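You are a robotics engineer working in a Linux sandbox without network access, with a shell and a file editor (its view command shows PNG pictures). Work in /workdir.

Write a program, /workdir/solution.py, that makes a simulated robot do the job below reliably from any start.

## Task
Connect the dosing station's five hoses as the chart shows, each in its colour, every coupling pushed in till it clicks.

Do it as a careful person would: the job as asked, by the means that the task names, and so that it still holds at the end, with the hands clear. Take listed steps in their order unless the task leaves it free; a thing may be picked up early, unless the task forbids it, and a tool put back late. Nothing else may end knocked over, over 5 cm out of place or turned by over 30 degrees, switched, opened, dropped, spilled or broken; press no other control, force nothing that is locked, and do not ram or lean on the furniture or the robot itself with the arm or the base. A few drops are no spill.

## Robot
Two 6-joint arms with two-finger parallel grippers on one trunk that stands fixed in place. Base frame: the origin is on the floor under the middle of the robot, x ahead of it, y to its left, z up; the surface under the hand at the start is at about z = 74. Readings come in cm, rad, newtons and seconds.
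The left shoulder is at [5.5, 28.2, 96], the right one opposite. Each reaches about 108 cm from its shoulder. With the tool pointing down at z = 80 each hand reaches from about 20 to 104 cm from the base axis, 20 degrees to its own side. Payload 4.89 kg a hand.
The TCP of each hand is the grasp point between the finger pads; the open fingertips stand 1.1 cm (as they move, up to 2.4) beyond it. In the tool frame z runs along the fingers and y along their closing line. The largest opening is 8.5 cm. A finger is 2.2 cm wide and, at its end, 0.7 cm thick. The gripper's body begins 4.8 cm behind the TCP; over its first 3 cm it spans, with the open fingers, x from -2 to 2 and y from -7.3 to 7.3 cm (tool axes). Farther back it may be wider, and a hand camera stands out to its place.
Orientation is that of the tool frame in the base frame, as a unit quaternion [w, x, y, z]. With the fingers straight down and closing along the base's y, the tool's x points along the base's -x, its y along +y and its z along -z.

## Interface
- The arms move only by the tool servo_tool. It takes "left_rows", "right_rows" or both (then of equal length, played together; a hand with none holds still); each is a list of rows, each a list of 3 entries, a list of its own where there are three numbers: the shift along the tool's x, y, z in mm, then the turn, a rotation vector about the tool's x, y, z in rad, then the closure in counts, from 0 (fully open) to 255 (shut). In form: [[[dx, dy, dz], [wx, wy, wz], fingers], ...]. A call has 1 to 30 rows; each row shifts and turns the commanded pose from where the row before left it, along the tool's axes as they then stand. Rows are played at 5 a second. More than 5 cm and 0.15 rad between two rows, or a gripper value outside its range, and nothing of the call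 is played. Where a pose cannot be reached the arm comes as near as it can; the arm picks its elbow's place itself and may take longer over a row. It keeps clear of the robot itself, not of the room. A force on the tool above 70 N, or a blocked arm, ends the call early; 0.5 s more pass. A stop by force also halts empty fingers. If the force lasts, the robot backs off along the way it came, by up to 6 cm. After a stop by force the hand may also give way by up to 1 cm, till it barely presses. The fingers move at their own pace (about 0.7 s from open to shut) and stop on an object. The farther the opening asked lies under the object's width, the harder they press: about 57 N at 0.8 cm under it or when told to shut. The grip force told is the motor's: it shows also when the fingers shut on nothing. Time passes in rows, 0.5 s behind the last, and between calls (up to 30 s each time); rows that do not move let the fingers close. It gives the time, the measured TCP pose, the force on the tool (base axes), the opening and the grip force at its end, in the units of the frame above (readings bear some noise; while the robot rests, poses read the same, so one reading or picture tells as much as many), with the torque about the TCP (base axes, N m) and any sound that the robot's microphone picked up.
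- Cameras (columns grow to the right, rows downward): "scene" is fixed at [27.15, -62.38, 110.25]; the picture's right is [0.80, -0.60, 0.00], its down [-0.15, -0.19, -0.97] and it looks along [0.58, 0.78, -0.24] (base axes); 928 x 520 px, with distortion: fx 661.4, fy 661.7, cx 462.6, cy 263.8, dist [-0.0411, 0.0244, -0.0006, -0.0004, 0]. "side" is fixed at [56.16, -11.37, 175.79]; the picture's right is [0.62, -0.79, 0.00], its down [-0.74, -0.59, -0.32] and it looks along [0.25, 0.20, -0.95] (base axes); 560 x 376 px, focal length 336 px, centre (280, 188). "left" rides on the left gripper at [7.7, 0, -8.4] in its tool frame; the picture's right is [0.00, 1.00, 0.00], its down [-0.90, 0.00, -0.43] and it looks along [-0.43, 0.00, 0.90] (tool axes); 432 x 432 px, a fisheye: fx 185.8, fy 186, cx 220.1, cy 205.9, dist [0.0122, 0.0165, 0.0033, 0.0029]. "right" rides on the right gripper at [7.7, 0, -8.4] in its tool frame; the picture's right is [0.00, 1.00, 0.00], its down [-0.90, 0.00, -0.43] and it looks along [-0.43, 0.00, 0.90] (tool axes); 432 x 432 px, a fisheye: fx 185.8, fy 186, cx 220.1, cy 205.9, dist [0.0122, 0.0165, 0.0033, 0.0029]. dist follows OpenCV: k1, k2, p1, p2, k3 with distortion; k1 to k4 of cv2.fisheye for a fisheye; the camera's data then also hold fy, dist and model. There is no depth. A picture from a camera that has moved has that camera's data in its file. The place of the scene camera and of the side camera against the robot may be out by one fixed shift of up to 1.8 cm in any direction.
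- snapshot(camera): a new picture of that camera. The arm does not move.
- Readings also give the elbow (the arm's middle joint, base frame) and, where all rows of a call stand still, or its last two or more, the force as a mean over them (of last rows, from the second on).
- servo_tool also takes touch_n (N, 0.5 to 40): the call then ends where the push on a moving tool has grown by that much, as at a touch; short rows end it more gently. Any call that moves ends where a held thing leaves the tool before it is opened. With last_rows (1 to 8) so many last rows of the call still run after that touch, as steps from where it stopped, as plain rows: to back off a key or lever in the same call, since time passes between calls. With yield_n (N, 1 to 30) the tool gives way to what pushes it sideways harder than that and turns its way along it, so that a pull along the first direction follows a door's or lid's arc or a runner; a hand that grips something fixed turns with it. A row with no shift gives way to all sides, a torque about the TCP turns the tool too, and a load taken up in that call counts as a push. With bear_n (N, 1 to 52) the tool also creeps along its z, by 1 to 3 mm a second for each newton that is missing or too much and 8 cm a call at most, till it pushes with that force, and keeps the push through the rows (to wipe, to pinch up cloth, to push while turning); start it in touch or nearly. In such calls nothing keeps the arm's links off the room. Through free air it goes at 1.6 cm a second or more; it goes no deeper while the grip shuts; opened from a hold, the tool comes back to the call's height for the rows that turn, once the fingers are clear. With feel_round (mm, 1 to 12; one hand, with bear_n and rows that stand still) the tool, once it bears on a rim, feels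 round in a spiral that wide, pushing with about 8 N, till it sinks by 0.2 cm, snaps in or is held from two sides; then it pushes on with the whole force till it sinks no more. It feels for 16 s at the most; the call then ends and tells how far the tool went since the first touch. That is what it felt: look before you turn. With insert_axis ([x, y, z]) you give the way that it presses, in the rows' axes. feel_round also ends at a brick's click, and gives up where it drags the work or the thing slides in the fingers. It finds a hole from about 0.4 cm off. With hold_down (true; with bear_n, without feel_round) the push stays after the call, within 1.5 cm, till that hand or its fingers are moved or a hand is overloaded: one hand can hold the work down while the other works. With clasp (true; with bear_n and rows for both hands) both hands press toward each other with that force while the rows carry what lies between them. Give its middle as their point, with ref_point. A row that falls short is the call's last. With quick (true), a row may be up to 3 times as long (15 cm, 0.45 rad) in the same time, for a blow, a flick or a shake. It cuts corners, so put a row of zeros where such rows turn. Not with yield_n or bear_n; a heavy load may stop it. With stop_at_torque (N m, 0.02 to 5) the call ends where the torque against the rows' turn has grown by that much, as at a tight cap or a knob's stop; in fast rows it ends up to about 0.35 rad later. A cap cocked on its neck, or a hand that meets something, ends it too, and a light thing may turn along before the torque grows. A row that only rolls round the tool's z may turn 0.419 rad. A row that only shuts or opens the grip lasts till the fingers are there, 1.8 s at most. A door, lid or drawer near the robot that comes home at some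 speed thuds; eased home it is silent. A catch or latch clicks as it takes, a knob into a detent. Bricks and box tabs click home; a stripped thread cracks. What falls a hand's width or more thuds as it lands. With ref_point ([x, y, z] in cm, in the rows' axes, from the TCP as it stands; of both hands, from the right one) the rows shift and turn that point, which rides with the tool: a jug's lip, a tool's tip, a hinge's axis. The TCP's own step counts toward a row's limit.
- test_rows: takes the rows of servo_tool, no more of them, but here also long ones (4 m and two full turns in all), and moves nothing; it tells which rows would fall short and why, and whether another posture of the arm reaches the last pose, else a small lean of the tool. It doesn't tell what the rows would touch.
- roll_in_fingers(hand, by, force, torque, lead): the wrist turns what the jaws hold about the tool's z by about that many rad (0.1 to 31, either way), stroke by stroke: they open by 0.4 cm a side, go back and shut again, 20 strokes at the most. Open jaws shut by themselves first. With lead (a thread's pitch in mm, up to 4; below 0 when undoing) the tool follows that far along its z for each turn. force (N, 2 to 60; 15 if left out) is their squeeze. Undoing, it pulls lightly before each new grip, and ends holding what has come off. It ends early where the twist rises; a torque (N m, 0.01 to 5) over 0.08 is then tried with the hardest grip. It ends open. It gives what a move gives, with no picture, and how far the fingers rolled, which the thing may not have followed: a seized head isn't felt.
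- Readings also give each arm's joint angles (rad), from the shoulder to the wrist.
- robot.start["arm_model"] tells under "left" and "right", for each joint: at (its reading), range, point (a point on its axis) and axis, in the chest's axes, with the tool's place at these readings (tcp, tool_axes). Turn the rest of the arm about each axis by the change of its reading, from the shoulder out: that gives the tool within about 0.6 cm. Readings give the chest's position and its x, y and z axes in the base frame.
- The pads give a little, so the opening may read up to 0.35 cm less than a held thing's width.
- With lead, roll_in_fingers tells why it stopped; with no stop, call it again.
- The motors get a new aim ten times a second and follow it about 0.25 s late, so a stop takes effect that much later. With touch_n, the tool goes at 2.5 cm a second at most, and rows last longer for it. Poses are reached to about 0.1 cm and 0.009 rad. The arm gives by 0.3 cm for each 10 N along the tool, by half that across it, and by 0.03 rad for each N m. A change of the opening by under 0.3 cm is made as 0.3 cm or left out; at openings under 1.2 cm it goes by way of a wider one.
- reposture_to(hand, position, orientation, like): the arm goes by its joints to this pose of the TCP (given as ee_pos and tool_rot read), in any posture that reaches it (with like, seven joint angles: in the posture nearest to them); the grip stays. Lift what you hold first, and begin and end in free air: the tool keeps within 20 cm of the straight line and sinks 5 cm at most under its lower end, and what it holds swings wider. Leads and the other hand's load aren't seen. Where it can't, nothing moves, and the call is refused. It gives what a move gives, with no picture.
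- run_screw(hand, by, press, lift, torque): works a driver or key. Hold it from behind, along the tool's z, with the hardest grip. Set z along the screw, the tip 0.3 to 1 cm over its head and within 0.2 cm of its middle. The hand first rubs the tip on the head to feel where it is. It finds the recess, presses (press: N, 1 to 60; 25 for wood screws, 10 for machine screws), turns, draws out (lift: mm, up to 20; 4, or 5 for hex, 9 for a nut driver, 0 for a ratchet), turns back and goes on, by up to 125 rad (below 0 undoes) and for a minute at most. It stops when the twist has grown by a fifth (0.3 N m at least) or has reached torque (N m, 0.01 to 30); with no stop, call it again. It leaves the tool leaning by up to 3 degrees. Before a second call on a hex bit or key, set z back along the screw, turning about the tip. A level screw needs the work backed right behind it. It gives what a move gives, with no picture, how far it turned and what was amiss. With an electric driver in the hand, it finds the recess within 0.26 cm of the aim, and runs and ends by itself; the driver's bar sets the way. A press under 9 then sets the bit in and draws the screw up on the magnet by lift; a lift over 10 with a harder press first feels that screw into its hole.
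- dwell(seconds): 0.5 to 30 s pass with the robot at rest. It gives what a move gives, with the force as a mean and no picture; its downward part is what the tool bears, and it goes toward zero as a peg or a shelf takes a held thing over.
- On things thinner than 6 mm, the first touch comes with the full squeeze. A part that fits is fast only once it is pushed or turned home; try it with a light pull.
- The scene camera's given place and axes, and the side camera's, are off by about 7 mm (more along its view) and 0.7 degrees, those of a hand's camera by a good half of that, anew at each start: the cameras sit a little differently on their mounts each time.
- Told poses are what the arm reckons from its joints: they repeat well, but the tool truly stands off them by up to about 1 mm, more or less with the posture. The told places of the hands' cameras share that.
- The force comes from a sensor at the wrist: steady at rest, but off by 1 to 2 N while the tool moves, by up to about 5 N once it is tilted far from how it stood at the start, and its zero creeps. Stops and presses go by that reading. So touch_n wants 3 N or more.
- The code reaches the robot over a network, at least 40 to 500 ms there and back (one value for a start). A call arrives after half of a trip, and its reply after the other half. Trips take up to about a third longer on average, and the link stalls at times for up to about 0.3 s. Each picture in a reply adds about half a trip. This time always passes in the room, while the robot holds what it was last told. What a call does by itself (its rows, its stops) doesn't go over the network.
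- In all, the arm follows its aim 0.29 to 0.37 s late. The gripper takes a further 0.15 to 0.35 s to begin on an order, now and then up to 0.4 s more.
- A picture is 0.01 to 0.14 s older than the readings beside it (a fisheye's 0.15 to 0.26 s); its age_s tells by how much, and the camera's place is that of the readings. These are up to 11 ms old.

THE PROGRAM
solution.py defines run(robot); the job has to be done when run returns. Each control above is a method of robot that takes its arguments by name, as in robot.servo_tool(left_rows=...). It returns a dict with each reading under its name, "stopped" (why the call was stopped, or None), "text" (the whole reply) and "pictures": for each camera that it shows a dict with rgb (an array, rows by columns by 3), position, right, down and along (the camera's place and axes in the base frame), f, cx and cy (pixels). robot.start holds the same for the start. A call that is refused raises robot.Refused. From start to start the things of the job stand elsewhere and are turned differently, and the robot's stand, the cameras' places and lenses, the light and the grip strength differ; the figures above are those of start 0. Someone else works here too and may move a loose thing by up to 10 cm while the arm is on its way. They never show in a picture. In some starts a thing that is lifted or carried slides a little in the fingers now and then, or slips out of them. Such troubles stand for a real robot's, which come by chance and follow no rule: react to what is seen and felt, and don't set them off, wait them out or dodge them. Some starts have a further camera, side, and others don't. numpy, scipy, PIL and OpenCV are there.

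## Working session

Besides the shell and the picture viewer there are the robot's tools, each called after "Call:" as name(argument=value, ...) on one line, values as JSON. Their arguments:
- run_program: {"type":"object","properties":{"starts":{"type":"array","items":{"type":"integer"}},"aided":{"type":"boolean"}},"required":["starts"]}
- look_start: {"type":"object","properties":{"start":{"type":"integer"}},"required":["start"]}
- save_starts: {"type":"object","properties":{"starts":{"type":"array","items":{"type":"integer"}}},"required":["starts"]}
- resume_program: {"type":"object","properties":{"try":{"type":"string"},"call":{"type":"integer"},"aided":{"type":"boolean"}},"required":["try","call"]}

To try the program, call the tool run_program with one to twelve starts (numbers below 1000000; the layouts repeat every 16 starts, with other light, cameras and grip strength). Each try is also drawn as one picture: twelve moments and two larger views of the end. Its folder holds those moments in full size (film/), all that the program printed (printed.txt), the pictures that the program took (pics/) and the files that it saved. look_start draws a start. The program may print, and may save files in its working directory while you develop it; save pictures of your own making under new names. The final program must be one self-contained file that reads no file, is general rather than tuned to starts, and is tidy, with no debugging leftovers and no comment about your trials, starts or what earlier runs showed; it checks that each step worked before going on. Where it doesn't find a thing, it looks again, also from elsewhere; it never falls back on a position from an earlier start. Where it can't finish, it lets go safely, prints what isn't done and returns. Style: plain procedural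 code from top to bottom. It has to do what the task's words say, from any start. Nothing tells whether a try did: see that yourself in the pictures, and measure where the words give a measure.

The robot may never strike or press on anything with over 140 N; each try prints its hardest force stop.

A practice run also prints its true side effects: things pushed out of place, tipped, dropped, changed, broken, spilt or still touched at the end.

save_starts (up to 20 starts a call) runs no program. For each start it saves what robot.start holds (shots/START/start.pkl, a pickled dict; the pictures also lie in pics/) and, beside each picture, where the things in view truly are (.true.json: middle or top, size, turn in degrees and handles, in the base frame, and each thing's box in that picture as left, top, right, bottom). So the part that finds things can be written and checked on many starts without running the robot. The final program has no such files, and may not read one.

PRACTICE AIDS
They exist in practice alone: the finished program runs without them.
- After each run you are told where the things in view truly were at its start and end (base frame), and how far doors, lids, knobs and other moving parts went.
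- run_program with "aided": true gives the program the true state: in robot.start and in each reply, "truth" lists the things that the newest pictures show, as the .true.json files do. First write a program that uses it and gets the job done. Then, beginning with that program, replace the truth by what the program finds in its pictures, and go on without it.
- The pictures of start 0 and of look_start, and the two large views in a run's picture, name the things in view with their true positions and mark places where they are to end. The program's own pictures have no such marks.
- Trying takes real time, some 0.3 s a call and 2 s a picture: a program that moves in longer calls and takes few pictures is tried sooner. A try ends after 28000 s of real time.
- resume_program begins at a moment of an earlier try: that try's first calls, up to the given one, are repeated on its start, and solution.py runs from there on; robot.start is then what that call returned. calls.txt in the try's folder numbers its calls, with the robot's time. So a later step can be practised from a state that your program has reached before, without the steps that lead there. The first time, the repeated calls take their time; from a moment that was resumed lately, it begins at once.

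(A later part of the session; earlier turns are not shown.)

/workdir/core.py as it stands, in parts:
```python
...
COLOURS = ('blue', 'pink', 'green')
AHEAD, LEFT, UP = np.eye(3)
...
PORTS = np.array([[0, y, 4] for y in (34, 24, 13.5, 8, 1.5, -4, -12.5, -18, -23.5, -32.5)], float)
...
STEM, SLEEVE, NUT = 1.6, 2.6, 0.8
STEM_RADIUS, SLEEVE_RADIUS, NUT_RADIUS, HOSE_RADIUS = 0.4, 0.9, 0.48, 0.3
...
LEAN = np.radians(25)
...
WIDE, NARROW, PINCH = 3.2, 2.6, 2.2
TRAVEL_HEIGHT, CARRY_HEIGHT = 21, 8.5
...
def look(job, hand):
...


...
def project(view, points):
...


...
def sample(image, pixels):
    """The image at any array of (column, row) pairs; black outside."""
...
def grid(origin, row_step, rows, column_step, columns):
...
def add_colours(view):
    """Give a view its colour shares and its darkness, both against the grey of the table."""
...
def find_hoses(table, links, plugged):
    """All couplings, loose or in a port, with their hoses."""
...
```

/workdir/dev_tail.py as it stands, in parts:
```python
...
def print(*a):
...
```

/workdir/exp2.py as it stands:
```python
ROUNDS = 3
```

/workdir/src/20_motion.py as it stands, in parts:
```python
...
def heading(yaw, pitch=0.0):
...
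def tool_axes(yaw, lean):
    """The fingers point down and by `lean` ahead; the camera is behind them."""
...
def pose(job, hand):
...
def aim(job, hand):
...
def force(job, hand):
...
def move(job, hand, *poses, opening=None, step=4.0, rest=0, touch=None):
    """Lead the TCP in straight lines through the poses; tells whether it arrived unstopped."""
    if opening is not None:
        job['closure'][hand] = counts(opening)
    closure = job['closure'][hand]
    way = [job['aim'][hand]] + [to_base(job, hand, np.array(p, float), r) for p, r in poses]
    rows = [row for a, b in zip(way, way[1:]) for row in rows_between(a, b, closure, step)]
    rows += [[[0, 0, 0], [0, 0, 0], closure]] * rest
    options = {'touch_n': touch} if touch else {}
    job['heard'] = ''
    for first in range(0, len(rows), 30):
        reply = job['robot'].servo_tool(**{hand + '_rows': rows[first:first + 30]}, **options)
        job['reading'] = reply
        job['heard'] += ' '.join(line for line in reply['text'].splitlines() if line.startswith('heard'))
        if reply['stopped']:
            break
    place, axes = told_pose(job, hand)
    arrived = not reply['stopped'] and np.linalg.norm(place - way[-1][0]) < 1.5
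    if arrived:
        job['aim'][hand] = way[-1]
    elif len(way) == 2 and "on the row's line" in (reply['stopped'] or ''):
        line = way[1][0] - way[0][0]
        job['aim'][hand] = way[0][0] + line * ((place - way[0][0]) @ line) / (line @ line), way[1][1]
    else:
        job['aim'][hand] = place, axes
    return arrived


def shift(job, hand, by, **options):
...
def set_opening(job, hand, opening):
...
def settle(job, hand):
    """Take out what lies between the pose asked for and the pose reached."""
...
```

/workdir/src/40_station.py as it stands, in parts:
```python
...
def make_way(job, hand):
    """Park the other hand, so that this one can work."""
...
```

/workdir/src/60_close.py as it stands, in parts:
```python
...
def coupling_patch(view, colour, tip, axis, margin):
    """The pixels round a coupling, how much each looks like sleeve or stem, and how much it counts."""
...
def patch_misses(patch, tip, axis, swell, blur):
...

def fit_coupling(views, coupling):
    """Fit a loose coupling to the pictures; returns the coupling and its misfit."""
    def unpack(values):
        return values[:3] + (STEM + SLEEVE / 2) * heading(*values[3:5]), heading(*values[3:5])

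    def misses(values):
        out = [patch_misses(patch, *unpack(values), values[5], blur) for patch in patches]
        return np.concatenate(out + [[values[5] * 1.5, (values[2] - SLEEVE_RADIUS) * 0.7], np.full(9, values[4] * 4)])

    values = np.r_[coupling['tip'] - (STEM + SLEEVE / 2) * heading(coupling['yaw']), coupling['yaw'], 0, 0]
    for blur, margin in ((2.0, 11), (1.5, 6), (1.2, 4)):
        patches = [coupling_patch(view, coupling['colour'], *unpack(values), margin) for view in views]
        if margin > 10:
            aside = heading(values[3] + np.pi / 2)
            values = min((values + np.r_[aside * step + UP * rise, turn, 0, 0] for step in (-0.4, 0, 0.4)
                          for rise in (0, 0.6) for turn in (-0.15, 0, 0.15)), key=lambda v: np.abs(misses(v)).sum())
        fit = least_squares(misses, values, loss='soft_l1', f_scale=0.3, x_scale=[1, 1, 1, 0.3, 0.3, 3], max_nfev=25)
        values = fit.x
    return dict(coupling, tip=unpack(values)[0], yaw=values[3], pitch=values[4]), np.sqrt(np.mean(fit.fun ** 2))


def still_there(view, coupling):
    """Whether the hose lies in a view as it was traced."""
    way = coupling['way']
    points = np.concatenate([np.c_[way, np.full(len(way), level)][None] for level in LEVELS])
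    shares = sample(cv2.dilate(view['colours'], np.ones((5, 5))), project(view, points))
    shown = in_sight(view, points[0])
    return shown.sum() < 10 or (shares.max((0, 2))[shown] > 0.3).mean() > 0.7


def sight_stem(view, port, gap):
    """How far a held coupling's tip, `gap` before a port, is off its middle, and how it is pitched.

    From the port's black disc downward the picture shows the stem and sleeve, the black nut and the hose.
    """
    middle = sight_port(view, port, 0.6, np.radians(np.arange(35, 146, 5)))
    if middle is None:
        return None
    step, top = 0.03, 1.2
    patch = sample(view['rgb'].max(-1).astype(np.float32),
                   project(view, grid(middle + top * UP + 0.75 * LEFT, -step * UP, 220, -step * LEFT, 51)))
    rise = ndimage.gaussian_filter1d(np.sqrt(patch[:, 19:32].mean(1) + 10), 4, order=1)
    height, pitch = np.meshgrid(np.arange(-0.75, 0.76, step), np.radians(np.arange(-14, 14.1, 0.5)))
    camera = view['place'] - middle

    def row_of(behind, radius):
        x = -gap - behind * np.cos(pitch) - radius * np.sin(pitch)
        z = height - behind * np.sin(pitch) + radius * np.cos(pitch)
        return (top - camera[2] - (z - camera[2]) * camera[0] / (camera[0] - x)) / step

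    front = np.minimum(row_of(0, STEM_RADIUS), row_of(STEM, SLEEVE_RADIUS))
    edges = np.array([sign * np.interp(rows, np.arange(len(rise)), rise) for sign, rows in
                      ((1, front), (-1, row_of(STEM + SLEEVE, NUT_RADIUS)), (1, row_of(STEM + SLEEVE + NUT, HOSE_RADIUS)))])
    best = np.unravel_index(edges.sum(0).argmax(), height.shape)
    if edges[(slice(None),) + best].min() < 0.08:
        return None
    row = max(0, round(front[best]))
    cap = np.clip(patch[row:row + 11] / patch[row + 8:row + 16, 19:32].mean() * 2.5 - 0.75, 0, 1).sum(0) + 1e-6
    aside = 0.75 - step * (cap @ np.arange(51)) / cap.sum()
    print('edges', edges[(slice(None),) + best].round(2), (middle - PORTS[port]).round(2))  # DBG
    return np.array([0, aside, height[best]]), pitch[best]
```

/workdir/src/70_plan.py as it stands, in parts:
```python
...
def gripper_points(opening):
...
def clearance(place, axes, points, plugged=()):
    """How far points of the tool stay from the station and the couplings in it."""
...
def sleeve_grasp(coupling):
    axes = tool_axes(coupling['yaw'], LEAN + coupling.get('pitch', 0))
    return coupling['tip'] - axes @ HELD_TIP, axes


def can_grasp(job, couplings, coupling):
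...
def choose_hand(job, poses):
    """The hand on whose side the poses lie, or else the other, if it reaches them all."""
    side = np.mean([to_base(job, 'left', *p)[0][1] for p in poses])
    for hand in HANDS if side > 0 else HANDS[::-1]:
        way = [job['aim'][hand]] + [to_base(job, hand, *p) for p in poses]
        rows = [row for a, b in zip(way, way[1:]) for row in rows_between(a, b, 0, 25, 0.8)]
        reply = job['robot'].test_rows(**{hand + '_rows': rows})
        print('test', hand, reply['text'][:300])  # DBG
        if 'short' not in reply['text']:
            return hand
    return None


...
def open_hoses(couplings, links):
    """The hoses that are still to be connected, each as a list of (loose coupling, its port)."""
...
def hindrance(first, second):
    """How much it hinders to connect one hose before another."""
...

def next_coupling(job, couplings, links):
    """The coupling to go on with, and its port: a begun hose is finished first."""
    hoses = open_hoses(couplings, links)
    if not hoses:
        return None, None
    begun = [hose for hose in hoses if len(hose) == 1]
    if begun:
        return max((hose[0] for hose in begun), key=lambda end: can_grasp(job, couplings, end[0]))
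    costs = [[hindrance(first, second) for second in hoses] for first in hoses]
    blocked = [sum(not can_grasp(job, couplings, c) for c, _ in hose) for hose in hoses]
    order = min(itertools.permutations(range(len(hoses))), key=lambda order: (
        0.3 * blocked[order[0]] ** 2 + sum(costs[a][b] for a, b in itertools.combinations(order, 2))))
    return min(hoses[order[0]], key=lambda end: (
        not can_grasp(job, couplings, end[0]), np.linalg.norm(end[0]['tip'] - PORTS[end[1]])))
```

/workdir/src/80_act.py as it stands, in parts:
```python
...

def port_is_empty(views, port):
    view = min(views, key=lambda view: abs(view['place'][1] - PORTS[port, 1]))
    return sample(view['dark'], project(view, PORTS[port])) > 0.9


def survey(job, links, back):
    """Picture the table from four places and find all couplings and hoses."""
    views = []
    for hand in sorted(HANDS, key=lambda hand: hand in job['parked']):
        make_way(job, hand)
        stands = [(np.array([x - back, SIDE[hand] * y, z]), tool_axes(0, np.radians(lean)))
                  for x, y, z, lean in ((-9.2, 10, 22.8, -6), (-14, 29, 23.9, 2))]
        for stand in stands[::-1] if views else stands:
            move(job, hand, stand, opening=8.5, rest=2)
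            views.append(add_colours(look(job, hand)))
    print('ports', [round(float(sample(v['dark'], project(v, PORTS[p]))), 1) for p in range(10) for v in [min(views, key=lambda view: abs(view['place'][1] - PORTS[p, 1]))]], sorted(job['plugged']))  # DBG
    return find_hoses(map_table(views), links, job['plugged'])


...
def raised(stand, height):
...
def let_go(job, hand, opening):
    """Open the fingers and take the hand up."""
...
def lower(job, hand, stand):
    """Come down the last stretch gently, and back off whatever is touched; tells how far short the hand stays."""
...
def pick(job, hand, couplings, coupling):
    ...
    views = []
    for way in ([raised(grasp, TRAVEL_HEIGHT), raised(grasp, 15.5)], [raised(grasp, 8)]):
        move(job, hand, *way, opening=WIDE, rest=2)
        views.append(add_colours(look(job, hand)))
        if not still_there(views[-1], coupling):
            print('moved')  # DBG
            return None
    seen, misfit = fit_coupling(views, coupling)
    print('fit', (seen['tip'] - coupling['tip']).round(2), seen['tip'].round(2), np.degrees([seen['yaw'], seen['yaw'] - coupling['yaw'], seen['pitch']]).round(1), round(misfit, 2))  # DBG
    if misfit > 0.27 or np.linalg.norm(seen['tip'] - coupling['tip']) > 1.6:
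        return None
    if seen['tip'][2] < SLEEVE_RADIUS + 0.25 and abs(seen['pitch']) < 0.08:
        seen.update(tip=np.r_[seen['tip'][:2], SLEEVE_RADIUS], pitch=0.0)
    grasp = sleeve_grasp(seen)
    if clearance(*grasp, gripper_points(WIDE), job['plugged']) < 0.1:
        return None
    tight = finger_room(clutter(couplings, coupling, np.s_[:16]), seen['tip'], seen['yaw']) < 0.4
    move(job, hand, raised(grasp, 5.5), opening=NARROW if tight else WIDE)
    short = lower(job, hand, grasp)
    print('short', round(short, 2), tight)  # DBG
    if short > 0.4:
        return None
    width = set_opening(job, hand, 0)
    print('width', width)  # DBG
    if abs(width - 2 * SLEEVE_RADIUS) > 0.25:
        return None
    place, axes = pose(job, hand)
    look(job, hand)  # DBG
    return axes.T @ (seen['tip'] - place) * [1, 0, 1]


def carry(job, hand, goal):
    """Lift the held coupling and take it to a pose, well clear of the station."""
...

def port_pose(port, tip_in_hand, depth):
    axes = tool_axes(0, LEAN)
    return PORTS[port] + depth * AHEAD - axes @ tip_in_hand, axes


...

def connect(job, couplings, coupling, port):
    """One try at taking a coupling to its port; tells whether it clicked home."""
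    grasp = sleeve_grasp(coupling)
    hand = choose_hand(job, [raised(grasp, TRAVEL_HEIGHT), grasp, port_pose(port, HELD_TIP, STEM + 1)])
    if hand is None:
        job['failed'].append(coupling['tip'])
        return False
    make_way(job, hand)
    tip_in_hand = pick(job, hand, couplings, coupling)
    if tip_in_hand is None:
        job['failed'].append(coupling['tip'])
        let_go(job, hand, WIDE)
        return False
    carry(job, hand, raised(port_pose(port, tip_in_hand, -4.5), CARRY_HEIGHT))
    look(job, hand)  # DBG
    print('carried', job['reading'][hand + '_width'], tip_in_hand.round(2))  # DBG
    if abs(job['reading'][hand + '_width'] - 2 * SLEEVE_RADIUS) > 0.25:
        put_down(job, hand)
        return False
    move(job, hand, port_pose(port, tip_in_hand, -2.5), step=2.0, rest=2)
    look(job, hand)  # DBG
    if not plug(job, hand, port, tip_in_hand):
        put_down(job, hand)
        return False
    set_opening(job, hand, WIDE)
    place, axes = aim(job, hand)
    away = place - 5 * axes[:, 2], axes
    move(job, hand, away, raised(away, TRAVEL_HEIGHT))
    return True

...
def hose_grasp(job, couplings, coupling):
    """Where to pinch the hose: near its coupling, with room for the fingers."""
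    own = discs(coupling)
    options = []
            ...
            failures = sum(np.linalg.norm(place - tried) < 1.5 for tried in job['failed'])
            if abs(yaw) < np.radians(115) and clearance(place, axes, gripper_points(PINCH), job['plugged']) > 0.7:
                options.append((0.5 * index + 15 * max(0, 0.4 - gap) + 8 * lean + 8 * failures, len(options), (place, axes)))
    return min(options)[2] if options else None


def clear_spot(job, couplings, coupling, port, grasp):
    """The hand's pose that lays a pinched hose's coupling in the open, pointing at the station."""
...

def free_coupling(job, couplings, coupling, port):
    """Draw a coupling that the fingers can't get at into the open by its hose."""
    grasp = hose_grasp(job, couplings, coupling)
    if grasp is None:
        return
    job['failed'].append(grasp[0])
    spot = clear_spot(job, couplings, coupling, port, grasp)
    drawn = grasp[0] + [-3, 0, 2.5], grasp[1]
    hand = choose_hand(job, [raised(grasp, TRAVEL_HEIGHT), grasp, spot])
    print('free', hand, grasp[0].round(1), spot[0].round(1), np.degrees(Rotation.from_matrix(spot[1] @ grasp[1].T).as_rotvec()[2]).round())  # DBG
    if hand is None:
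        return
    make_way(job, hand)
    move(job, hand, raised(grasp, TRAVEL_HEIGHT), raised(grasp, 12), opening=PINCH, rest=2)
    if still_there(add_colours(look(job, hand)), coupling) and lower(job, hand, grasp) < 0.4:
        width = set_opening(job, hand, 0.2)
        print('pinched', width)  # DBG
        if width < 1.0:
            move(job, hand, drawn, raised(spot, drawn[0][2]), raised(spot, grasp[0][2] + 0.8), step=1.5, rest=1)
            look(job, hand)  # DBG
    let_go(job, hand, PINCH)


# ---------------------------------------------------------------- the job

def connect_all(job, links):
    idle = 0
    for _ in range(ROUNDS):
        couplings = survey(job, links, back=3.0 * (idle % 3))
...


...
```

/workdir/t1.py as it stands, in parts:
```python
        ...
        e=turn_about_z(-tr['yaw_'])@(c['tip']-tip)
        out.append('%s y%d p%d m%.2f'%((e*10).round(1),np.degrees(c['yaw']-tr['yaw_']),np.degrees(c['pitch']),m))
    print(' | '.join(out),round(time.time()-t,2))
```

```bash
cd /workdir && python3 - <<'E'
def sub(path,a,b,new):
    s=open(path).read(); i=s.index(a); j=s.index(b,i) if b else len(s)
    open(path,'w').write(s[:i]+new+s[j:])
def rep(path,a,new):
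    s=open(path).read(); assert a in s,a
    open(path,'w').write(s.replace(a,new))
sub('src/60_close.py','def fit_coupling','def still_there','''def fit_coupling(views, coupling):
    """Fit a coupling that lies flat on the table to the pictures; returns the coupling and its misfit."""
    def unpack(values):
        return np.r_[values[:2], SLEEVE_RADIUS] + (STEM + SLEEVE / 2) * heading(values[2]), heading(values[2])

    def misses(values):
        return np.concatenate([patch_misses(patch, *unpack(values), values[3], blur) for patch in patches] + [values[3:] * 1.5])

    values = np.r_[(coupling['tip'] - (STEM + SLEEVE / 2) * heading(coupling['yaw']))[:2], coupling['yaw'], 0]
    for blur, margin in ((2.0, 11), (1.5, 6), (1.2, 4)):
        patches = [coupling_patch(view, coupling['colour'], *unpack(values), margin) for view in views]
        if margin > 10:
            values = min((values + [x, y, turn, 0] for x, y, turn in itertools.product((-0.4, 0, 0.4), (-0.4, 0, 0.4), (-0.15, 0, 0.15))),
                         key=lambda values: np.abs(misses(values)).sum())
        fit = least_squares(misses, values, loss='soft_l1', f_scale=0.3, x_scale=[1, 1, 0.3, 3], max_nfev=25)
        values = fit.x
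    return dict(coupling, tip=unpack(values)[0], yaw=values[2]), np.sqrt(np.mean(fit.fun ** 2))


''')
rep('src/60_close.py','''"""How far a held coupling's tip, `gap` before a port, is off its middle, and how it is pitched.''','''"""How far a held coupling's tip, `gap` before a port, is above its middle, and how it is pitched.''')
sub('src/60_close.py',"    patch = sample(view['rgb'].max(-1)","    height, pitch =",'''    strip = sample(view['rgb'].max(-1).astype(np.float32),
                   project(view, grid(middle + top * UP + 0.18 * LEFT, -step * UP, 220, -step * LEFT, 13)))
    rise = ndimage.gaussian_filter1d(np.sqrt(strip.mean(1) + 10), 4, order=1)
''')
sub('src/60_close.py',"    if edges[(slice",None,'''    print('edges', edges.min(0)[best].round(2), (middle - PORTS[port]).round(2))  # DBG
    return (height[best], pitch[best]) if edges.min(0)[best] > 0.1 else None
''')
rep('src/70_plan.py',"LEAN + coupling.get('pitch', 0))","LEAN)")
rep('src/70_plan.py',"""        print('test', hand, reply['text'][:300])  # DBG
        if 'short' not in reply['text']:
            return hand
""","""        if 'every row is in reach' in reply['text']:
            return hand
        print('test', hand, reply['text'][:300])  # DBG
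""")
sub('src/70_plan.py','def next_coupling',None,'''def order_of_work(job, couplings, links):
    """The loose couplings with their ports, best first: begun hoses, then the hoses that hinder others least."""
    hoses = open_hoses(couplings, links)
    whole = [hose for hose in hoses if len(hose) == 2]
    costs = [[hindrance(first, second) for second in whole] for first in whole]
    blocked = [sum(not can_grasp(job, couplings, c) for c, _ in hose) for hose in whole]
    order = min(itertools.permutations(range(len(whole))), key=lambda order: (
        sum(0.3 * blocked[k] ** 2 for k in order[:1]) + sum(costs[a][b] for a, b in itertools.combinations(order, 2))))
    return [end for hose in [hose for hose in hoses if len(hose) == 1] + [whole[k] for k in order]
            for end in sorted(hose, key=lambda end: np.linalg.norm(end[0]['tip'] - PORTS[end[1]]))]
''')
P='src/80_act.py'
sub(P,'def port_is_empty','def survey','''def port_is_empty(views, port):
    view = min(views, key=lambda view: abs(view['place'][1] - PORTS[port, 1]))
    return sample(view['dark'], project(view, PORTS[port])) > 0.6


''')
rep(P,"    return find_hoses(map_table","    job['plugged'] -= {port for port in job['plugged'] if port_is_empty(views, port)}\n    return find_hoses(map_table")
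sub(P,"    print('fit'","    grasp = sleeve_grasp(seen)",'''    print('fit', (seen['tip'] - coupling['tip']).round(2), seen['tip'].round(2), np.degrees([seen['yaw'], seen['yaw'] - coupling['yaw']]).round(1), round(misfit, 2))  # DBG
    if misfit > 0.3 or np.linalg.norm(seen['tip'] - coupling['tip']) > 1.6:
        return None
''')
rep(P,"    look(job, hand)  # DBG\n    return axes.T","    return axes.T")
sub(P,'def port_pose','def connect(','''def port_pose(port, tip_in_hand, depth, lean=LEAN):
    axes = tool_axes(0, lean)
    return PORTS[port] + depth * AHEAD - axes @ tip_in_hand, axes


def held_tip(job, hand, tip_in_hand):
    place, axes = pose(job, hand)
    return place + axes @ tip_in_hand


def enter(job, hand, port, tip_in_hand):
    """Line the stem up with a port by sight and feel it in; gives the tip's place in the hand once it is in."""
    lean = LEAN
    for aside, above in ((0, 0), (0, 0), (0.22, 0), (-0.22, 0), (0, 0.2), (0, -0.2)):
        move(job, hand, port_pose(port, tip_in_hand, -0.8, lean), step=1.0, touch=12)
        move(job, hand, rest=1)
        tip = held_tip(job, hand, tip_in_hand)
        seen = sight_stem(look(job, hand), port, -tip[0])
        print('stem', seen and (round(seen[0], 2), np.degrees(seen[1]).round(1)), (tip - PORTS[port]).round(2))  # DBG
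        if seen is None or not LEAN - 0.12 < lean - seen[1] < LEAN + 0.2:
            return None
        tip_in_hand = tip_in_hand + pose(job, hand)[1].T @ UP * (PORTS[port, 2] + seen[0] - tip[2])
        if abs(seen[1]) > 0.04:
            lean = max(lean - seen[1], LEAN - 0.06)
        place, axes = port_pose(port, tip_in_hand, -0.5, lean)
        move(job, hand, (place + [0, aside, above], axes), rest=1)
        settle(job, hand)
        shift(job, hand, 1.3 * AHEAD, touch=16, step=0.13, rest=1)
        depth = held_tip(job, hand, tip_in_hand)[0]
        print('probe', aside, above, round(depth, 2), force(job, hand).round(1), bool(job['reading']['stopped']))  # DBG
        if depth > 0.4:
            return tip_in_hand
        tip_in_hand = tip_in_hand - depth * axes.T @ AHEAD
    return None


def push_home(job, hand, tip_in_hand, zero):
    """Push a little harder at a time till the coupling clicks, then ease off."""
    while 'snap' not in job['heard']:
        push, depth = zero - force(job, hand)[0], held_tip(job, hand, tip_in_hand)[0]
        if push > (55 if depth > 0.7 else 32) or depth > STEM + 1:
            return False
        if not shift(job, hand, 0.22 * AHEAD, rest=1) and 'snap' not in job['heard']:
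            return False
        print('push', round(held_tip(job, hand, tip_in_hand)[0], 2), force(job, hand).round(1), job['heard'])  # DBG
    shift(job, hand, -0.03 * (zero - force(job, hand)[0]) * AHEAD, rest=1)
    print('eased', round(held_tip(job, hand, tip_in_hand)[0], 2), force(job, hand).round(1))  # DBG
    return True


def plug(job, hand, port, tip_in_hand):
    """Take the held coupling to a port and push it in; tells whether it clicked home."""
    carry(job, hand, raised(port_pose(port, tip_in_hand, -3.5), CARRY_HEIGHT))
    print('carried', job['reading'][hand + '_width'], force(job, hand).round(1))  # DBG
    if abs(job['reading'][hand + '_width'] - 2 * SLEEVE_RADIUS) > 0.25:
        return False
    move(job, hand, port_pose(port, tip_in_hand, -2.2), step=2.0, rest=2)
    zero = force(job, hand)[0]
    entered = enter(job, hand, port, tip_in_hand)
    if entered is not None and push_home(job, hand, entered, zero):
        return True
    place, axes = aim(job, hand)
    move(job, hand, (np.r_[-7.5, place[1:]], axes), step=0.8)
    return False


''')
sub(P,"    carry(job, hand, raised(port_pose(port, tip_in_hand, -4.5)","    if not plug(",'')
rep(P,"""            if abs(yaw) < np.radians(115) and clearance(place, axes, gripper_points(PINCH), job['plugged']) > 0.7:
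                options.append((0.5 * index + 15 * max(0, 0.4 - gap)""","""            if gap > -0.4 and abs(yaw) < np.radians(115) and clearance(place, axes, gripper_points(PINCH), job['plugged']) > 0.7:
                options.append((0.5 * index + 20 * max(0, 0.3 - gap)""")
sub(P,"def free_coupling","# ---------------------------------------------------------------- the job",'''def free_coupling(job, couplings, coupling, port):
    """Draw a coupling that the fingers can't get at into the open by its hose; tells whether that was tried."""
    grasp = hose_grasp(job, couplings, coupling)
    if grasp is None:
        return False
    job['failed'].append(grasp[0])
    spot = clear_spot(job, couplings, coupling, port, grasp)
    away = (grasp[0] - coupling['tip']) * [1, 1, 0]
    lift = 0.3 * np.linalg.norm(away)
    away *= 3 / np.linalg.norm(away)
    drawn = grasp[0] + [min(away[0], 0) - 1.5, away[1], 1.0], grasp[1]
    hand = choose_hand(job, [raised(grasp, TRAVEL_HEIGHT), grasp, spot])
    print('free', hand, COLOURS[coupling['colour']], coupling['tip'].round(1), np.degrees(coupling['yaw']).round(), port, grasp[0].round(1), spot[0].round(1), np.degrees(Rotation.from_matrix(spot[1] @ grasp[1].T).as_rotvec()[2]).round())  # DBG
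    if hand is None:
        return False
    make_way(job, hand)
    move(job, hand, raised(grasp, TRAVEL_HEIGHT), raised(grasp, 12), opening=PINCH, rest=2)
    if still_there(add_colours(look(job, hand)), coupling) and lower(job, hand, grasp) < 0.4:
        width = set_opening(job, hand, 0.2)
        print('pinched', width)  # DBG
        if 0.3 < width < 0.9:
            height = grasp[0][2] + lift
            move(job, hand, drawn, raised(drawn, height), raised(spot, height), raised(spot, grasp[0][2] + 1.2), step=1.5, rest=1)
    let_go(job, hand, PINCH)
    return True


''')
sub(P,"def connect_all","def run",'''def take_a_step(job, couplings, links):
    """Plug in the first coupling that the fingers can get at, or else free one; tells whether there was anything to do."""
    work = order_of_work(job, couplings, links)
    for coupling, port in work:
        if can_grasp(job, couplings, coupling):
            print('next', COLOURS[coupling['colour']], coupling['tip'].round(1), np.degrees(coupling['yaw']).round(), port)  # DBG
            if connect(job, couplings, coupling, port):
                job['plugged'].add(port)
            return True
    return any(free_coupling(job, couplings, coupling, port) for coupling, port in work)


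def connect_all(job, links):
    idle = 0
    for _ in range(ROUNDS):
        couplings = survey(job, links, back=3.0 * (idle % 3))
        print('seen', ' '.join('%s%s(%.0f,%.0f,%.0f d%.0f s%.0f%s)' % (COLOURS[c['colour']][0], '' if c['port'] is None else c['port'], *c['tip'][:2], np.degrees(c['yaw']), c['doubt'], c['sureness'], '' if c['mate'] else ' alone') for c in couplings))  # DBG
        if len(job['plugged']) == len(PORTS) or idle > 3:
            return
        idle = 0 if take_a_step(job, couplings, links) else idle + 1


''')
rep('src/20_motion.py',"np.linalg.norm(place - way[-1][0]) < 1.5","np.linalg.norm(place - way[-1][0]) < 3")
E
echo "ROUNDS = 22" > exp2.py; python3 build.py dev exp2.py && python3 t1.py 2>&1 | tail -3; sed -i "s/,np.degrees(c\['pitch'\]),m/,0,m/" t1.py; python3 t1.py
```

```text
    out.append('%s y%d p%d m%.2f'%((e*10).round(1),np.degrees(c['yaw']-tr['yaw_']),np.degrees(c['pitch']),m))
                                                                                              ~^^^^^^^^^
KeyError: 'pitch'
runs/006_start1 [True, True]
[-1.2 -0.3 -2. ] y0 p0 m0.18 | [-0.7  0.7 -2. ] y0 p0 m0.16 | [-0.7 -1.1 -2. ] y0 p0 m0.21 | [-2.8  0.7  0.8] y0 p0 m0.21 | [-2.1  1.1  0.8] y0 p0 m0.21 | [-1.2  1.   0.8] y0 p0 m0.16 0.25
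runs/006_start10 [True, True]
[-0.8  0.7 -0.1] y0 p0 m0.19 | [-0.7  1.  -0.1] y0 p0 m0.16 | [ 0.9 -0.5 -0.1] y0 p0 m0.20 | [-1.1  0.3  0. ] y0 p0 m0.18 | [-1.   0.2  0. ] y0 p0 m0.16 | [-1.   0.5  0. ] y1 p0 m0.21 0.25
runs/006_start14 [True, True]
[0.1 0.4 1. ] y1 p0 m0.17 | [ 0.2 -0.7  1. ] y0 p0 m0.23 | [-0.4  0.1  1. ] y0 p0 m0.18 | [-1.6  2.5  0.2] y0 p0 m0.17 | [-1.7  2.1  0.2] y0 p0 m0.21 | [-0.7  3.2  0.2] y0 p0 m0.18 0.23
runs/006_start6 [True, True]
[-0.  -0.4  1.3] y0 p0 m0.18 | [ 0.4 -1.2  1.3] y-1 p0 m0.21 | [0.1 0.4 1.3] y0 p0 m0.18 | [-1.6  1.2  0.4] y0 p0 m0.23 | [-0.8  2.6  0.4] y1 p0 m0.16 | [-1.2  2.   0.4] y0 p0 m0.21 0.24
runs/006_start7 [True, True]
[-0.3  0.5  0.1] y0 p0 m0.16 | [-0.1 -0.7  0.1] y0 p0 m0.18 | [0.3 0.7 0.1] y1 p0 m0.15 | [-0.9  0.5  0.5] y0 p0 m0.18 | [-0.9  1.   0.5] y0 p0 m0.19 | [-1.3  1.   0.5] y0 p0 m0.20 0.31
runs/006_start8 [True, True]
[-1.5  0.6 -0.1] y0 p0 m0.20 | [-1.2  1.5 -0.1] y0 p0 m0.14 | [ 0.3  7.2 -0.1] y10 p0 m0.30 | [-0.1  1.3  0.6] y1 p0 m0.17 | [0.3 1.4 0.6] y0 p0 m0.17 | [0.5 0.9 0.6] y0 p0 m0.19 0.28
```

Call:
run_program(starts=[0,1,2,3,4,5,6,7], aided=true)

```text
start 0: the program ran to its end; ended at 1309 s after 912 calls; force stops 0; side effects: none; picture: runs/008_start0/film.png
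truly, at the start (base frame, cm): blue hose middle [68.9, 25.6, 74.4]; blue coupling middle [77.4, 35.5, 74.9], turned -61.0 degrees; blue coupling middle [81.8, 27.7, 74.9], turned -61.0 degrees; pink hose middle [69.6, 12.1, 74.4]; pink coupling middle [78.1, 22.0, 74.9], turned -60.0 degrees; pink coupling middle [82.5, 14.2, 74.9], turned -61.0 degrees; blue hose middle [77.9, 7.9, 75.0]; blue coupling middle [85.9, -1.6, 74.9], turned -160.0 degrees; blue coupling middle [80.8, -4.7, 74.9], turned -149.0 degrees; pink hose middle [68.3, -11.8, 74.7]; pink coupling middle [80.2, -8.4, 74.9], turned -95.0 degrees; pink coupling middle [80.7, -13.3, 75.6], turned -78.0 degrees; green hose middle [73.6, -15.1, 74.4]; green coupling middle [86.4, -18.2, 74.9], turned -125.0 degrees; green coupling middle [80.6, -26.5, 74.9], turned -128.0 degrees
truly, at the end (base frame, cm): blue hose middle [77.6, 24.7, 76.2]; blue coupling middle [89.0, 35.0, 78.0], turned -89.0 degrees; blue coupling middle [89.0, 14.5, 78.0], turned -91.0 degrees; pink hose middle [77.9, 13.7, 76.0]; pink coupling middle [89.0, 25.0, 78.0], turned -89.0 degrees; pink coupling middle [89.0, 2.5, 78.0], turned -90.0 degrees; blue hose middle [79.4, -4.0, 80.2]; blue coupling middle [88.9, 9.0, 78.0], turned -91.0 degrees; blue coupling middle [89.0, -17.0, 78.0], turned -91.0 degrees; pink hose middle [73.2, -7.6, 75.3]; pink coupling middle [89.0, -3.0, 78.0], turned -89.0 degrees; pink coupling middle [76.8, -23.1, 74.9], turned -143.0 degrees; green hose middle [77.5, -21.6, 76.3]; green coupling middle [89.0, -11.5, 78.0], turned -89.0 degrees; green coupling middle [89.0, -31.5, 78.0], turned -91.0 degrees
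Not connected: MANIFOLD 3 | real s 1640

start 1: the program ran to its end; ended at 921 s after 665 calls; force stops 0; side effects: none; picture: runs/008_start1/film.png
truly, at the start (base frame, cm): blue hose middle [50.3, 24.5, 74.4]; blue coupling middle [62.3, 29.8, 74.9], turned -86.0 degrees; blue coupling middle [62.9, 20.8, 74.9], turned -86.0 degrees; pink hose middle [62.8, 15.3, 74.4]; pink coupling middle [74.6, 21.3, 74.9], turned -85.0 degrees; pink coupling middle [75.5, 12.3, 74.9], turned -85.0 degrees; blue hose middle [61.5, -5.2, 74.4]; blue coupling middle [73.7, -0.8, 74.9], turned -88.0 degrees; blue coupling middle [74.0, -9.8, 74.9], turned -88.0 degrees; pink hose middle [52.2, -14.2, 74.4]; pink coupling middle [64.9, -10.8, 74.9], turned -95.0 degrees; pink coupling middle [64.1, -19.8, 74.9], turned -95.0 degrees; green hose middle [53.5, -34.1, 74.4]; green coupling middle [65.7, -29.2, 74.9], turned -88.0 degrees; green coupling middle [66.0, -38.2, 74.9], turned -88.0 degrees
truly, at the end (base frame, cm): blue hose middle [67.6, 19.8, 76.0]; blue coupling middle [78.9, 30.0, 78.0], turned -90.0 degrees; blue coupling middle [78.9, 9.5, 78.0], turned -90.0 degrees; pink hose middle [67.8, 8.3, 76.6]; pink coupling middle [79.0, 20.0, 78.0], turned -89.0 degrees; pink coupling middle [79.0, -2.5, 78.0], turned -90.0 degrees; blue hose middle [68.4, -8.8, 76.5]; blue coupling middle [78.9, 3.9, 78.0], turned -89.0 degrees; blue coupling middle [79.0, -22.0, 78.0], turned -91.0 degrees; pink hose middle [53.6, -13.7, 74.4]; pink coupling middle [65.7, -10.8, 74.9], turned -94.0 degrees; pink coupling middle [65.8, -14.3, 74.9], turned -75.0 degrees; green hose middle [67.4, -26.5, 76.6]; green coupling middle [79.0, -16.5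, 78.0], turned -90.0 degrees; green coupling middle [79.0, -36.5, 78.0], turned -90.0 degrees
Not connected: B OUT, MANIFOLD 3 | real s 1095

start 2: the program ran to its end; ended at 1042 s after 653 calls; force stops 0; side effects: none; picture: runs/008_start2/film.png
truly, at the start (base frame, cm): blue hose middle [62.7, 25.1, 74.6]; blue coupling middle [68.4, 36.2, 74.9], turned -48.0 degrees; blue coupling middle [74.2, 31.5, 74.9], turned -44.0 degrees; pink hose middle [63.6, 18.1, 74.6]; pink coupling middle [76.2, 17.8, 74.9], turned -111.0 degrees; pink coupling middle [74.7, 11.8, 74.9], turned -101.0 degrees; blue hose middle [65.4, 6.5, 74.4]; blue coupling middle [78.5, 5.4, 74.9], turned -115.0 degrees; blue coupling middle [74.7, -2.8, 74.9], turned -115.0 degrees; pink hose middle [59.5, -15.6, 74.4]; pink coupling middle [68.6, -6.1, 74.9], turned -64.0 degrees; pink coupling middle [72.5, -14.2, 74.9], turned -64.0 degrees; green hose middle [66.5, -30.2, 74.4]; green coupling middle [78.4, -24.5, 74.9], turned -85.0 degrees; green coupling middle [79.2, -33.5, 74.9], turned -84.0 degrees
truly, at the end (base frame, cm): blue hose middle [72.5, 24.7, 76.2]; blue coupling middle [83.9, 35.0, 78.0], turned -89.0 degrees; blue coupling middle [84.0, 14.5, 78.0], turned -91.0 degrees; pink hose middle [72.9, 14.0, 76.2]; pink coupling middle [84.0, 25.0, 78.0], turned -89.0 degrees; pink coupling middle [84.0, 2.5, 78.0], turned -91.0 degrees; blue hose middle [73.5, -4.0, 76.3]; blue coupling middle [84.0, 8.9, 78.0], turned -89.0 degrees; blue coupling middle [84.0, -17.0, 78.0], turned -90.0 degrees; pink hose middle [72.4, -12.9, 76.0]; pink coupling middle [83.9, -3.0, 78.0], turned -89.0 degrees; pink coupling middle [84.0, -22.5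, 78.0], turned -91.0 degrees; green hose middle [72.6, -21.6, 76.0]; green coupling middle [84.0, -11.5, 78.0], turned -90.0 degrees; green coupling middle [84.0, -31.5, 78.0], turned -91.0 degrees
All five hoses are connected. | real s 1229

start 3: the program ran to its end; ended at 961 s after 595 calls; force stops 0; side effects: none; picture: runs/008_start3/film.png
truly, at the start (base frame, cm): blue hose middle [68.7, 25.3, 74.4]; blue coupling middle [81.7, 24.8, 74.9], turned -113.0 degrees; blue coupling middle [78.3, 16.2, 74.9], turned -113.0 degrees; pink hose middle [72.7, 15.5, 74.6]; pink coupling middle [85.3, 17.8, 74.9], turned -101.0 degrees; pink coupling middle [84.1, 8.5, 74.9], turned -103.0 degrees; blue hose middle [68.5, -12.0, 74.6]; blue coupling middle [79.8, -5.6, 74.9], turned -80.0 degrees; blue coupling middle [81.4, -14.2, 74.9], turned -81.0 degrees; pink hose middle [61.4, -14.5, 74.4]; pink coupling middle [73.4, -9.3, 74.9], turned -86.0 degrees; pink coupling middle [74.0, -18.3, 74.9], turned -86.0 degrees; green hose middle [73.4, -36.1, 74.4]; green coupling middle [86.5, -36.2, 74.9], turned -111.0 degrees; green coupling middle [83.3, -44.7, 74.9], turned -111.0 degrees
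truly, at the end (base frame, cm): blue hose middle [77.6, 14.8, 76.2]; blue coupling middle [89.0, 25.0, 78.0], turned -90.0 degrees; blue coupling middle [88.9, 4.5, 78.0], turned -91.0 degrees; pink hose middle [74.4, 13.4, 75.3]; pink coupling middle [88.9, 15.0, 78.0], turned -90.0 degrees; pink coupling middle [83.0, 16.2, 74.9], turned -64.0 degrees; blue hose middle [78.4, -14.0, 76.6]; blue coupling middle [89.0, -1.1, 78.0], turned -89.0 degrees; blue coupling middle [89.0, -27.0, 78.0], turned -91.0 degrees; pink hose middle [74.5, -16.1, 75.3]; pink coupling middle [89.0, -13.0, 78.0], turned -90.0 degrees; pink coupling middle [82.8, -26.6, 74.9], turned -116.0 degrees; green hose middle [76.2, -38.1, 75.4]; green coupling middle [87.9, -35.4, 74.9], turned -100.0 degrees; green coupling middle [89.0, -41.5, 78.0], turned -90.0 degrees
Not connected: B IN, MANIFOLD 1, MANIFOLD 3 | real s 992

start 4: the program ran to its end; ended at 996 s after 684 calls; force stops 0; side effects: none; picture: runs/008_start4/film.png
truly, at the start (base frame, cm): blue hose middle [56.8, 23.2, 74.5]; blue coupling middle [69.8, 22.0, 75.4], turned -116.0 degrees; blue coupling middle [65.6, 13.1, 74.9], turned -119.0 degrees; pink hose middle [67.9, 18.4, 74.4]; pink coupling middle [80.8, 16.2, 74.9], turned -120.0 degrees; pink coupling middle [76.3, 8.4, 74.9], turned -120.0 degrees; blue hose middle [66.3, 0.4, 74.4]; blue coupling middle [79.4, 0.9, 74.9], turned -108.0 degrees; blue coupling middle [76.6, -7.7, 74.9], turned -108.0 degrees; pink hose middle [57.7, -20.1, 74.6]; pink coupling middle [68.8, -13.3, 74.9], turned -77.0 degrees; pink coupling middle [70.3, -20.2, 74.9], turned -70.0 degrees; green hose middle [64.8, -29.6, 74.4]; green coupling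 middle [77.4, -32.8, 74.9], turned -124.0 degrees; green coupling middle [72.5, -40.3, 74.9], turned -125.0 degrees
truly, at the end (base frame, cm): blue hose middle [70.1, 10.4, 75.9]; blue coupling middle [79.8, 17.0, 75.0], turned -78.0 degrees; blue coupling middle [84.0, 9.5, 78.0], turned -91.0 degrees; pink hose middle [72.9, 8.9, 76.2]; pink coupling middle [84.0, 20.0, 78.0], turned -90.0 degrees; pink coupling middle [84.0, -2.5, 78.0], turned -91.0 degrees; blue hose middle [69.7, 1.1, 75.2]; blue coupling middle [84.0, 4.0, 78.0], turned -90.0 degrees; blue coupling middle [78.1, -9.1, 74.9], turned -116.0 degrees; pink hose middle [72.4, -17.7, 76.2]; pink coupling middle [84.0, -8.0, 78.0], turned -90.0 degrees; pink coupling middle [83.9, -27.5, 78.0], turned -91.0 degrees; green hose middle [72.5, -26.5, 76.0]; green coupling middle [84.0, -16.5, 78.0], turned -90.0 degrees; green coupling middle [84.0, -36.5, 78.0], turned -91.0 degrees
Not connected: DETERGENT OUT, MANIFOLD 2 | real s 1144

start 5: the program ran to its end; ended at 960 s after 550 calls; force stops 0; side effects: none; picture: runs/008_start5/film.png
truly, at the start (base frame, cm): blue hose middle [62.7, 31.6, 74.6]; blue coupling middle [72.2, 39.7, 74.9], turned -70.0 degrees; blue coupling middle [75.6, 33.5, 74.9], turned -64.0 degrees; pink hose middle [58.0, 26.5, 74.5]; pink coupling middle [71.0, 25.4, 74.9], turned -116.0 degrees; pink coupling middle [67.1, 16.8, 74.9], turned -117.0 degrees; blue hose middle [60.1, 4.3, 74.4]; blue coupling middle [70.0, 9.7, 74.9], turned -65.0 degrees; blue coupling middle [73.8, 1.6, 74.9], turned -65.0 degrees; pink hose middle [53.5, -3.3, 74.4]; pink coupling middle [67.1, -1.6, 74.9], turned -100.0 degrees; pink coupling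 middle [63.8, -10.9, 74.9], turned -106.0 degrees; green hose middle [59.5, -15.5, 74.4]; green coupling middle [72.6, -15.9, 74.9], turned -112.0 degrees; green coupling middle [69.3, -24.3, 74.9], turned -112.0 degrees
truly, at the end (base frame, cm): blue hose middle [67.6, 29.7, 76.2]; blue coupling middle [79.0, 40.0, 78.0], turned -89.0 degrees; blue coupling middle [79.0, 19.5, 78.0], turned -90.0 degrees; pink hose middle [67.9, 18.8, 76.1]; pink coupling middle [79.0, 30.0, 78.0], turned -89.0 degrees; pink coupling middle [79.0, 7.5, 78.0], turned -90.0 degrees; blue hose middle [68.9, 2.2, 76.2]; blue coupling middle [79.0, 14.0, 78.0], turned -89.0 degrees; blue coupling middle [79.0, -12.0, 78.0], turned -90.0 degrees; pink hose middle [67.5, -7.7, 76.4]; pink coupling middle [79.0, 2.0, 78.0], turned -90.0 degrees; pink coupling middle [79.0, -17.5, 78.0], turned -89.0 degrees; green hose middle [67.5, -16.6, 76.0]; green coupling middle [79.0, -6.5, 78.0], turned -89.0 degrees; green coupling middle [79.0, -26.5, 78.0], turned -91.0 degrees
All five hoses are connected. | real s 1071

start 6: the program ran to its end; ended at 1337 s after 902 calls; force stops 0; side effects: none; picture: runs/008_start6/film.png
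truly, at the start (base frame, cm): blue hose middle [58.7, 33.9, 74.5]; blue coupling middle [71.4, 30.0, 74.9], turned -127.0 degrees; blue coupling middle [65.5, 22.7, 74.9], turned -129.0 degrees; pink hose middle [67.4, 22.2, 74.4]; pink coupling middle [80.5, 21.2, 74.9], turned -114.0 degrees; pink coupling middle [76.8, 13.0, 74.9], turned -114.0 degrees; blue hose middle [67.0, -7.3, 74.4]; blue coupling middle [77.1, 1.5, 74.9], turned -68.0 degrees; blue coupling middle [79.9, -7.1, 74.9], turned -68.0 degrees; pink hose middle [60.0, -15.5, 74.8]; pink coupling middle [72.1, -18.8, 74.9], turned -125.0 degrees; pink coupling middle [69.4, -24.0, 74.9], turned -114.0 degrees; green hose middle [68.0, -25.3, 74.4]; green coupling middle [81.1, -24.6, 74.9], turned -108.0 degrees; green coupling middle [78.6, -33.3, 74.9], turned -107.0 degrees
truly, at the end (base frame, cm): blue hose middle [72.6, 19.7, 76.1]; blue coupling middle [84.0, 30.0, 78.0], turned -89.0 degrees; blue coupling middle [84.0, 9.5, 78.0], turned -90.0 degrees; pink hose middle [72.9, 8.7, 76.1]; pink coupling middle [84.0, 19.9, 78.0], turned -89.0 degrees; pink coupling middle [84.0, -2.5, 78.0], turned -91.0 degrees; blue hose middle [73.6, -8.9, 76.0]; blue coupling middle [84.0, 4.0, 78.0], turned -90.0 degrees; blue coupling middle [84.0, -22.0, 78.0], turned -90.0 degrees; pink hose middle [72.4, -18.1, 76.1]; pink coupling middle [83.9, -8.1, 78.0], turned -89.0 degrees; pink coupling middle [84.0, -27.5, 78.0], turned -90.0 degrees; green hose middle [70.4, -32.9, 75.3]; green coupling middle [80.9, -25.7, 74.9], turned -79.0 degrees; green coupling middle [84.0, -36.5, 78.0], turned -90.0 degrees
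Not connected: MANIFOLD 1 | real s 1558

start 7: the program ran to its end; ended at 814 s after 531 calls; force stops 0; side effects: none; picture: runs/008_start7/film.png
truly, at the start (base frame, cm): blue hose middle [65.1, 35.9, 74.6]; blue coupling middle [78.0, 35.4, 74.9], turned -114.0 degrees; blue coupling middle [74.9, 26.6, 74.9], turned -114.0 degrees; pink hose middle [73.8, 38.4, 74.4]; pink coupling middle [87.1, 37.7, 74.9], turned -112.0 degrees; pink coupling middle [83.1, 29.5, 74.9], turned -112.0 degrees; blue hose middle [71.2, 12.9, 74.6]; blue coupling middle [82.2, 19.6, 74.9], turned -79.0 degrees; blue coupling middle [84.2, 11.6, 74.9], turned -76.0 degrees; pink hose middle [63.0, 6.9, 74.4]; pink coupling middle [75.5, 10.9, 74.9], turned -92.0 degrees; pink coupling middle [75.1, 1.9, 74.9], turned -93.0 degrees; green hose middle [68.8, -13.1, 74.4]; green coupling middle [81.9, -14.3, 74.9], turned -115.0 degrees; green coupling middle [78.0, -22.5, 74.9], turned -115.0 degrees
truly, at the end (base frame, cm): blue hose middle [77.5, 34.7, 76.4]; blue coupling middle [89.0, 45.0, 78.0], turned -89.0 degrees; blue coupling middle [89.0, 24.5, 78.0], turned -90.0 degrees; pink hose middle [74.9, 32.6, 75.2]; pink coupling middle [88.9, 35.0, 78.0], turned -89.0 degrees; pink coupling middle [81.8, 38.5, 74.9], turned -47.0 degrees; blue hose middle [78.3, 6.0, 76.7]; blue coupling middle [88.9, 19.0, 78.0], turned -89.0 degrees; blue coupling middle [89.0, -7.0, 78.0], turned -91.0 degrees; pink hose middle [63.0, 7.0, 74.4]; pink coupling middle [75.6, 10.9, 74.9], turned -93.0 degrees; pink coupling middle [75.1, 1.9, 74.9], turned -92.0 degrees; green hose middle [77.5, -11.5, 76.6]; green coupling middle [89.0, -1.5, 78.0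], turned -90.0 degrees; green coupling middle [89.0, -21.5, 78.0], turned -90.0 degrees; book middle [38.0, -80.0, 83.5], turned -83.0 degrees
Not connected: B IN, B OUT, MANIFOLD 3 | real s 824
```

```bash
cd /workdir && cat > summ.py <<'E'
import sys,glob,re
for d in sorted(sum([glob.glob(a) for a in sys.argv[1:]],[])):
    out=[];cur=None
    for l in open(d+'/trace.txt'):
        w=l.split()
        if len(w)<2: continue
        k=w[1]
        if k=='next': cur=['%s:%s%s'%(w[0],w[2][0],w[-1])];out.append(cur)
        elif k=='free': cur=['%s:FREE-%s'%(w[0],w[3][0])];out.append(cur)
        elif cur is None: continue
        elif k=='moved': cur.append('moved')
        elif k=='fit' and float(w[-1])>.27: cur.append('fit'+w[-1])
        elif k=='short' and float(w[2])>.25: cur.append('short'+w[2])
        elif k in('width','carried') and abs(float(w[2])-1.8)>.2: cur.append(k+w[2])
        elif k=='stem': cur.append('None' if w[2]=='None' else 's(%s,%s)'%tuple(re.findall(r'64\((-?[\d.]+)\)',l)[:2]))
        elif k=='probe' and float(w[4])<=.4: cur.append('miss'+w[4])
        elif k=='eased': cur[:]=[cur[0]+'+']+([c for c in cur[1:]] if len(cur)>2 else [])
        elif k=='pinched': cur.append('p'+w[2])
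        elif k=='test': cur.append('unreach')
    print(d[5:],' | '.join(' '.join(c) for c in out))
E
python3 summ.py 'runs/008*'
```

```text
008_start0 35:b0+ | 70:b2+ | 107:g9 s(0.09,-0.5) | 154:g9 s(0.18,-0.5) | 202:g9 s(0.06,1.5) | 248:g9+ | 289:g6+ | 325:b7 unreach unreach | 336:b7+ | 374:b3+ | 409:p1+ | 446:p5 s(0.09,-1.0) miss0.23 s(0.09,-2.0) | 497:p5+ | 534:FREE-p p0.31 | 551:p4+ | 588:FREE-p p0.48 | 605:p8 s(0.18,-0.5) miss0.39 s(0.18,-1.5) miss0.09 s(0.27,2.0) miss-0.56 s(-0.21,4.0) miss0.03 s(0.03,0.0) miss0.0 s(0.12,0.5) miss0.32 | 665:p8 s(0.09,0.0) | 712:p8 s(0.24,0.0) | 760:p8 s(0.21,-1.0) | 808:p8 s(0.12,-0.5) miss0.4 s(0.21,-1.0) miss0.1 s(0.27,0.5) miss-0.57 s(-0.21,3.0) | 872:p8 s(0.06,0.0)
008_start1 35:b3+ | 71:b7 s(0.12,-0.5) miss0.37 s(0.21,-1.5) miss0.25 s(0.27,2.5) miss-0.04 s(0.18,6.0) | 117:b7+ | 155:p1+ | 190:p4+ | 227:b0+ | 263:g9 s(0.18,0.0) | 311:g9 s(0.03,-0.5) | 360:g9 s(0.03,0.0) | 408:g9 s(0.03,0.0) | 455:g9 s(0.15,-1.0) | 503:g9+ | 538:g6+ | 575:FREE-b p0.48 | 593:b2+
008_start2 35:p1+ | 74:p4+ | 109:b0+ | 144:b2+ | 181:p8+ s(0.12,-1.0) miss0.4 | 218:p5+ short0.27 s(0.15,-1.5) | 254:b3 s(0.15,-1.0) | 301:g9 s(-0.03,0.0) | 348:g9 s(0.0,-0.5) | 395:g9+ | 433:FREE-g p0.53 | 451:g6+ | 489:FREE-b p0.53 | 506:b3+ short0.32 s(0.33,-0.5) | 546:FREE-b p0.53 | 563:b7 fit0.28 s(-0.36,-11.5) | 594:FREE-b p0.48 | 612:b7+
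008_start3 35:b0+ | 70:b2+ | 104:g9+ | 139:p5 s(0.18,1.0) | 186:b3+ unreach s(0.15,-1.0) | 224:b7+ | 264:p1+ | 299:p5 s(-0.03,-1.0) | 345:p5+ | 382:FREE-p p0.5 | 400:FREE-p | 417:FREE-p | 434:FREE-p | 451:FREE-p | 468:FREE-p | 485:FREE-p | 502:FREE-p | 519:FREE-p | 536:FREE-p | 553:FREE-p | 570:FREE-p | 587:FREE-p
008_start4 35:p8+ | 70:p5+ | 106:g9 short0.27 s(0.24,-0.5) | 154:g9 s(0.24,-0.5) | 202:b3+ | 239:p1 s(0.15,-1.5) | 287:p1 s(0.0,-1.0) | 334:p1+ | 370:p4+ | 406:b2 short0.3 s(0.24,-1.0) | 453:b2+ | 491:g9 s(0.12,-0.5) | 539:g9+ s(0.36,-0.5) miss0.26 s(0.15,-1.5) miss-0.29 s(-0.15,0.0) | 591:FREE-g p0.4 | 609:g6+
008_start5 35:g9+ | 74:g6 s(0.09,-1.0) miss0.37 s(0.21,-1.0) miss0.34 s(0.42,1.0) miss-0.8 s(-0.24,6.0) miss0.01 s(-0.03,2.5) miss0.0 s(0.0,2.5) miss0.02 | 134:g6+ | 172:b3+ | 207:b7+ | 242:p1 s(-0.03,-3.0) miss0.24 s(0.0,0.0) | 294:b0+ | 334:b2+ | 369:p1+ | 405:p4+ unreach | 441:FREE-p p0.52 | 458:p5+ | 495:FREE-p p0.52 | 512:p8+ fit0.3 s(-0.12,-8.5)
008_start6 35:p8+ | 77:p5+ | 112:g9+ | 151:b3+ | 186:p1+ | 223:p4+ | 259:b0 s(0.0,-1.0) | 305:b0 s(0.15,-1.0) | 352:b0 s(0.12,-0.5) | 399:b0 s(0.12,-0.5) | 445:b0 s(0.09,-1.0) | 492:b0 s(0.09,-0.5) miss0.23 s(0.12,0.0) miss0.33 s(0.36,3.0) miss-0.56 s(-0.27,2.0) | 555:b0 s(0.18,-0.5) | 603:b0 s(-0.03,-1.0) | 649:b0 s(0.12,-1.5) | 696:b0 s(0.09,-0.5) | 743:b0+ | 783:FREE-b p0.53 | 801:b2+ | 838:FREE-b p0.53 | 855:b7+ | 892:FREE-g p0.49
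008_start7 35:b2+ | 69:b0+ | 105:b3+ | 140:b7+ unreach s(0.18,0.5) | 177:g9+ | 212:g6+ | 248:p1+ | 287:FREE-p p0.48 | 305:p4 unreach unreach | 316:p4 short1.61 | 336:FREE-p | 353:FREE-p | 370:FREE-p | 387:FREE-p | 404:FREE-p | 421:FREE-p | 438:FREE-p | 455:FREE-p | 472:FREE-p | 489:FREE-p | 506:FREE-p | 523:FREE-p
```

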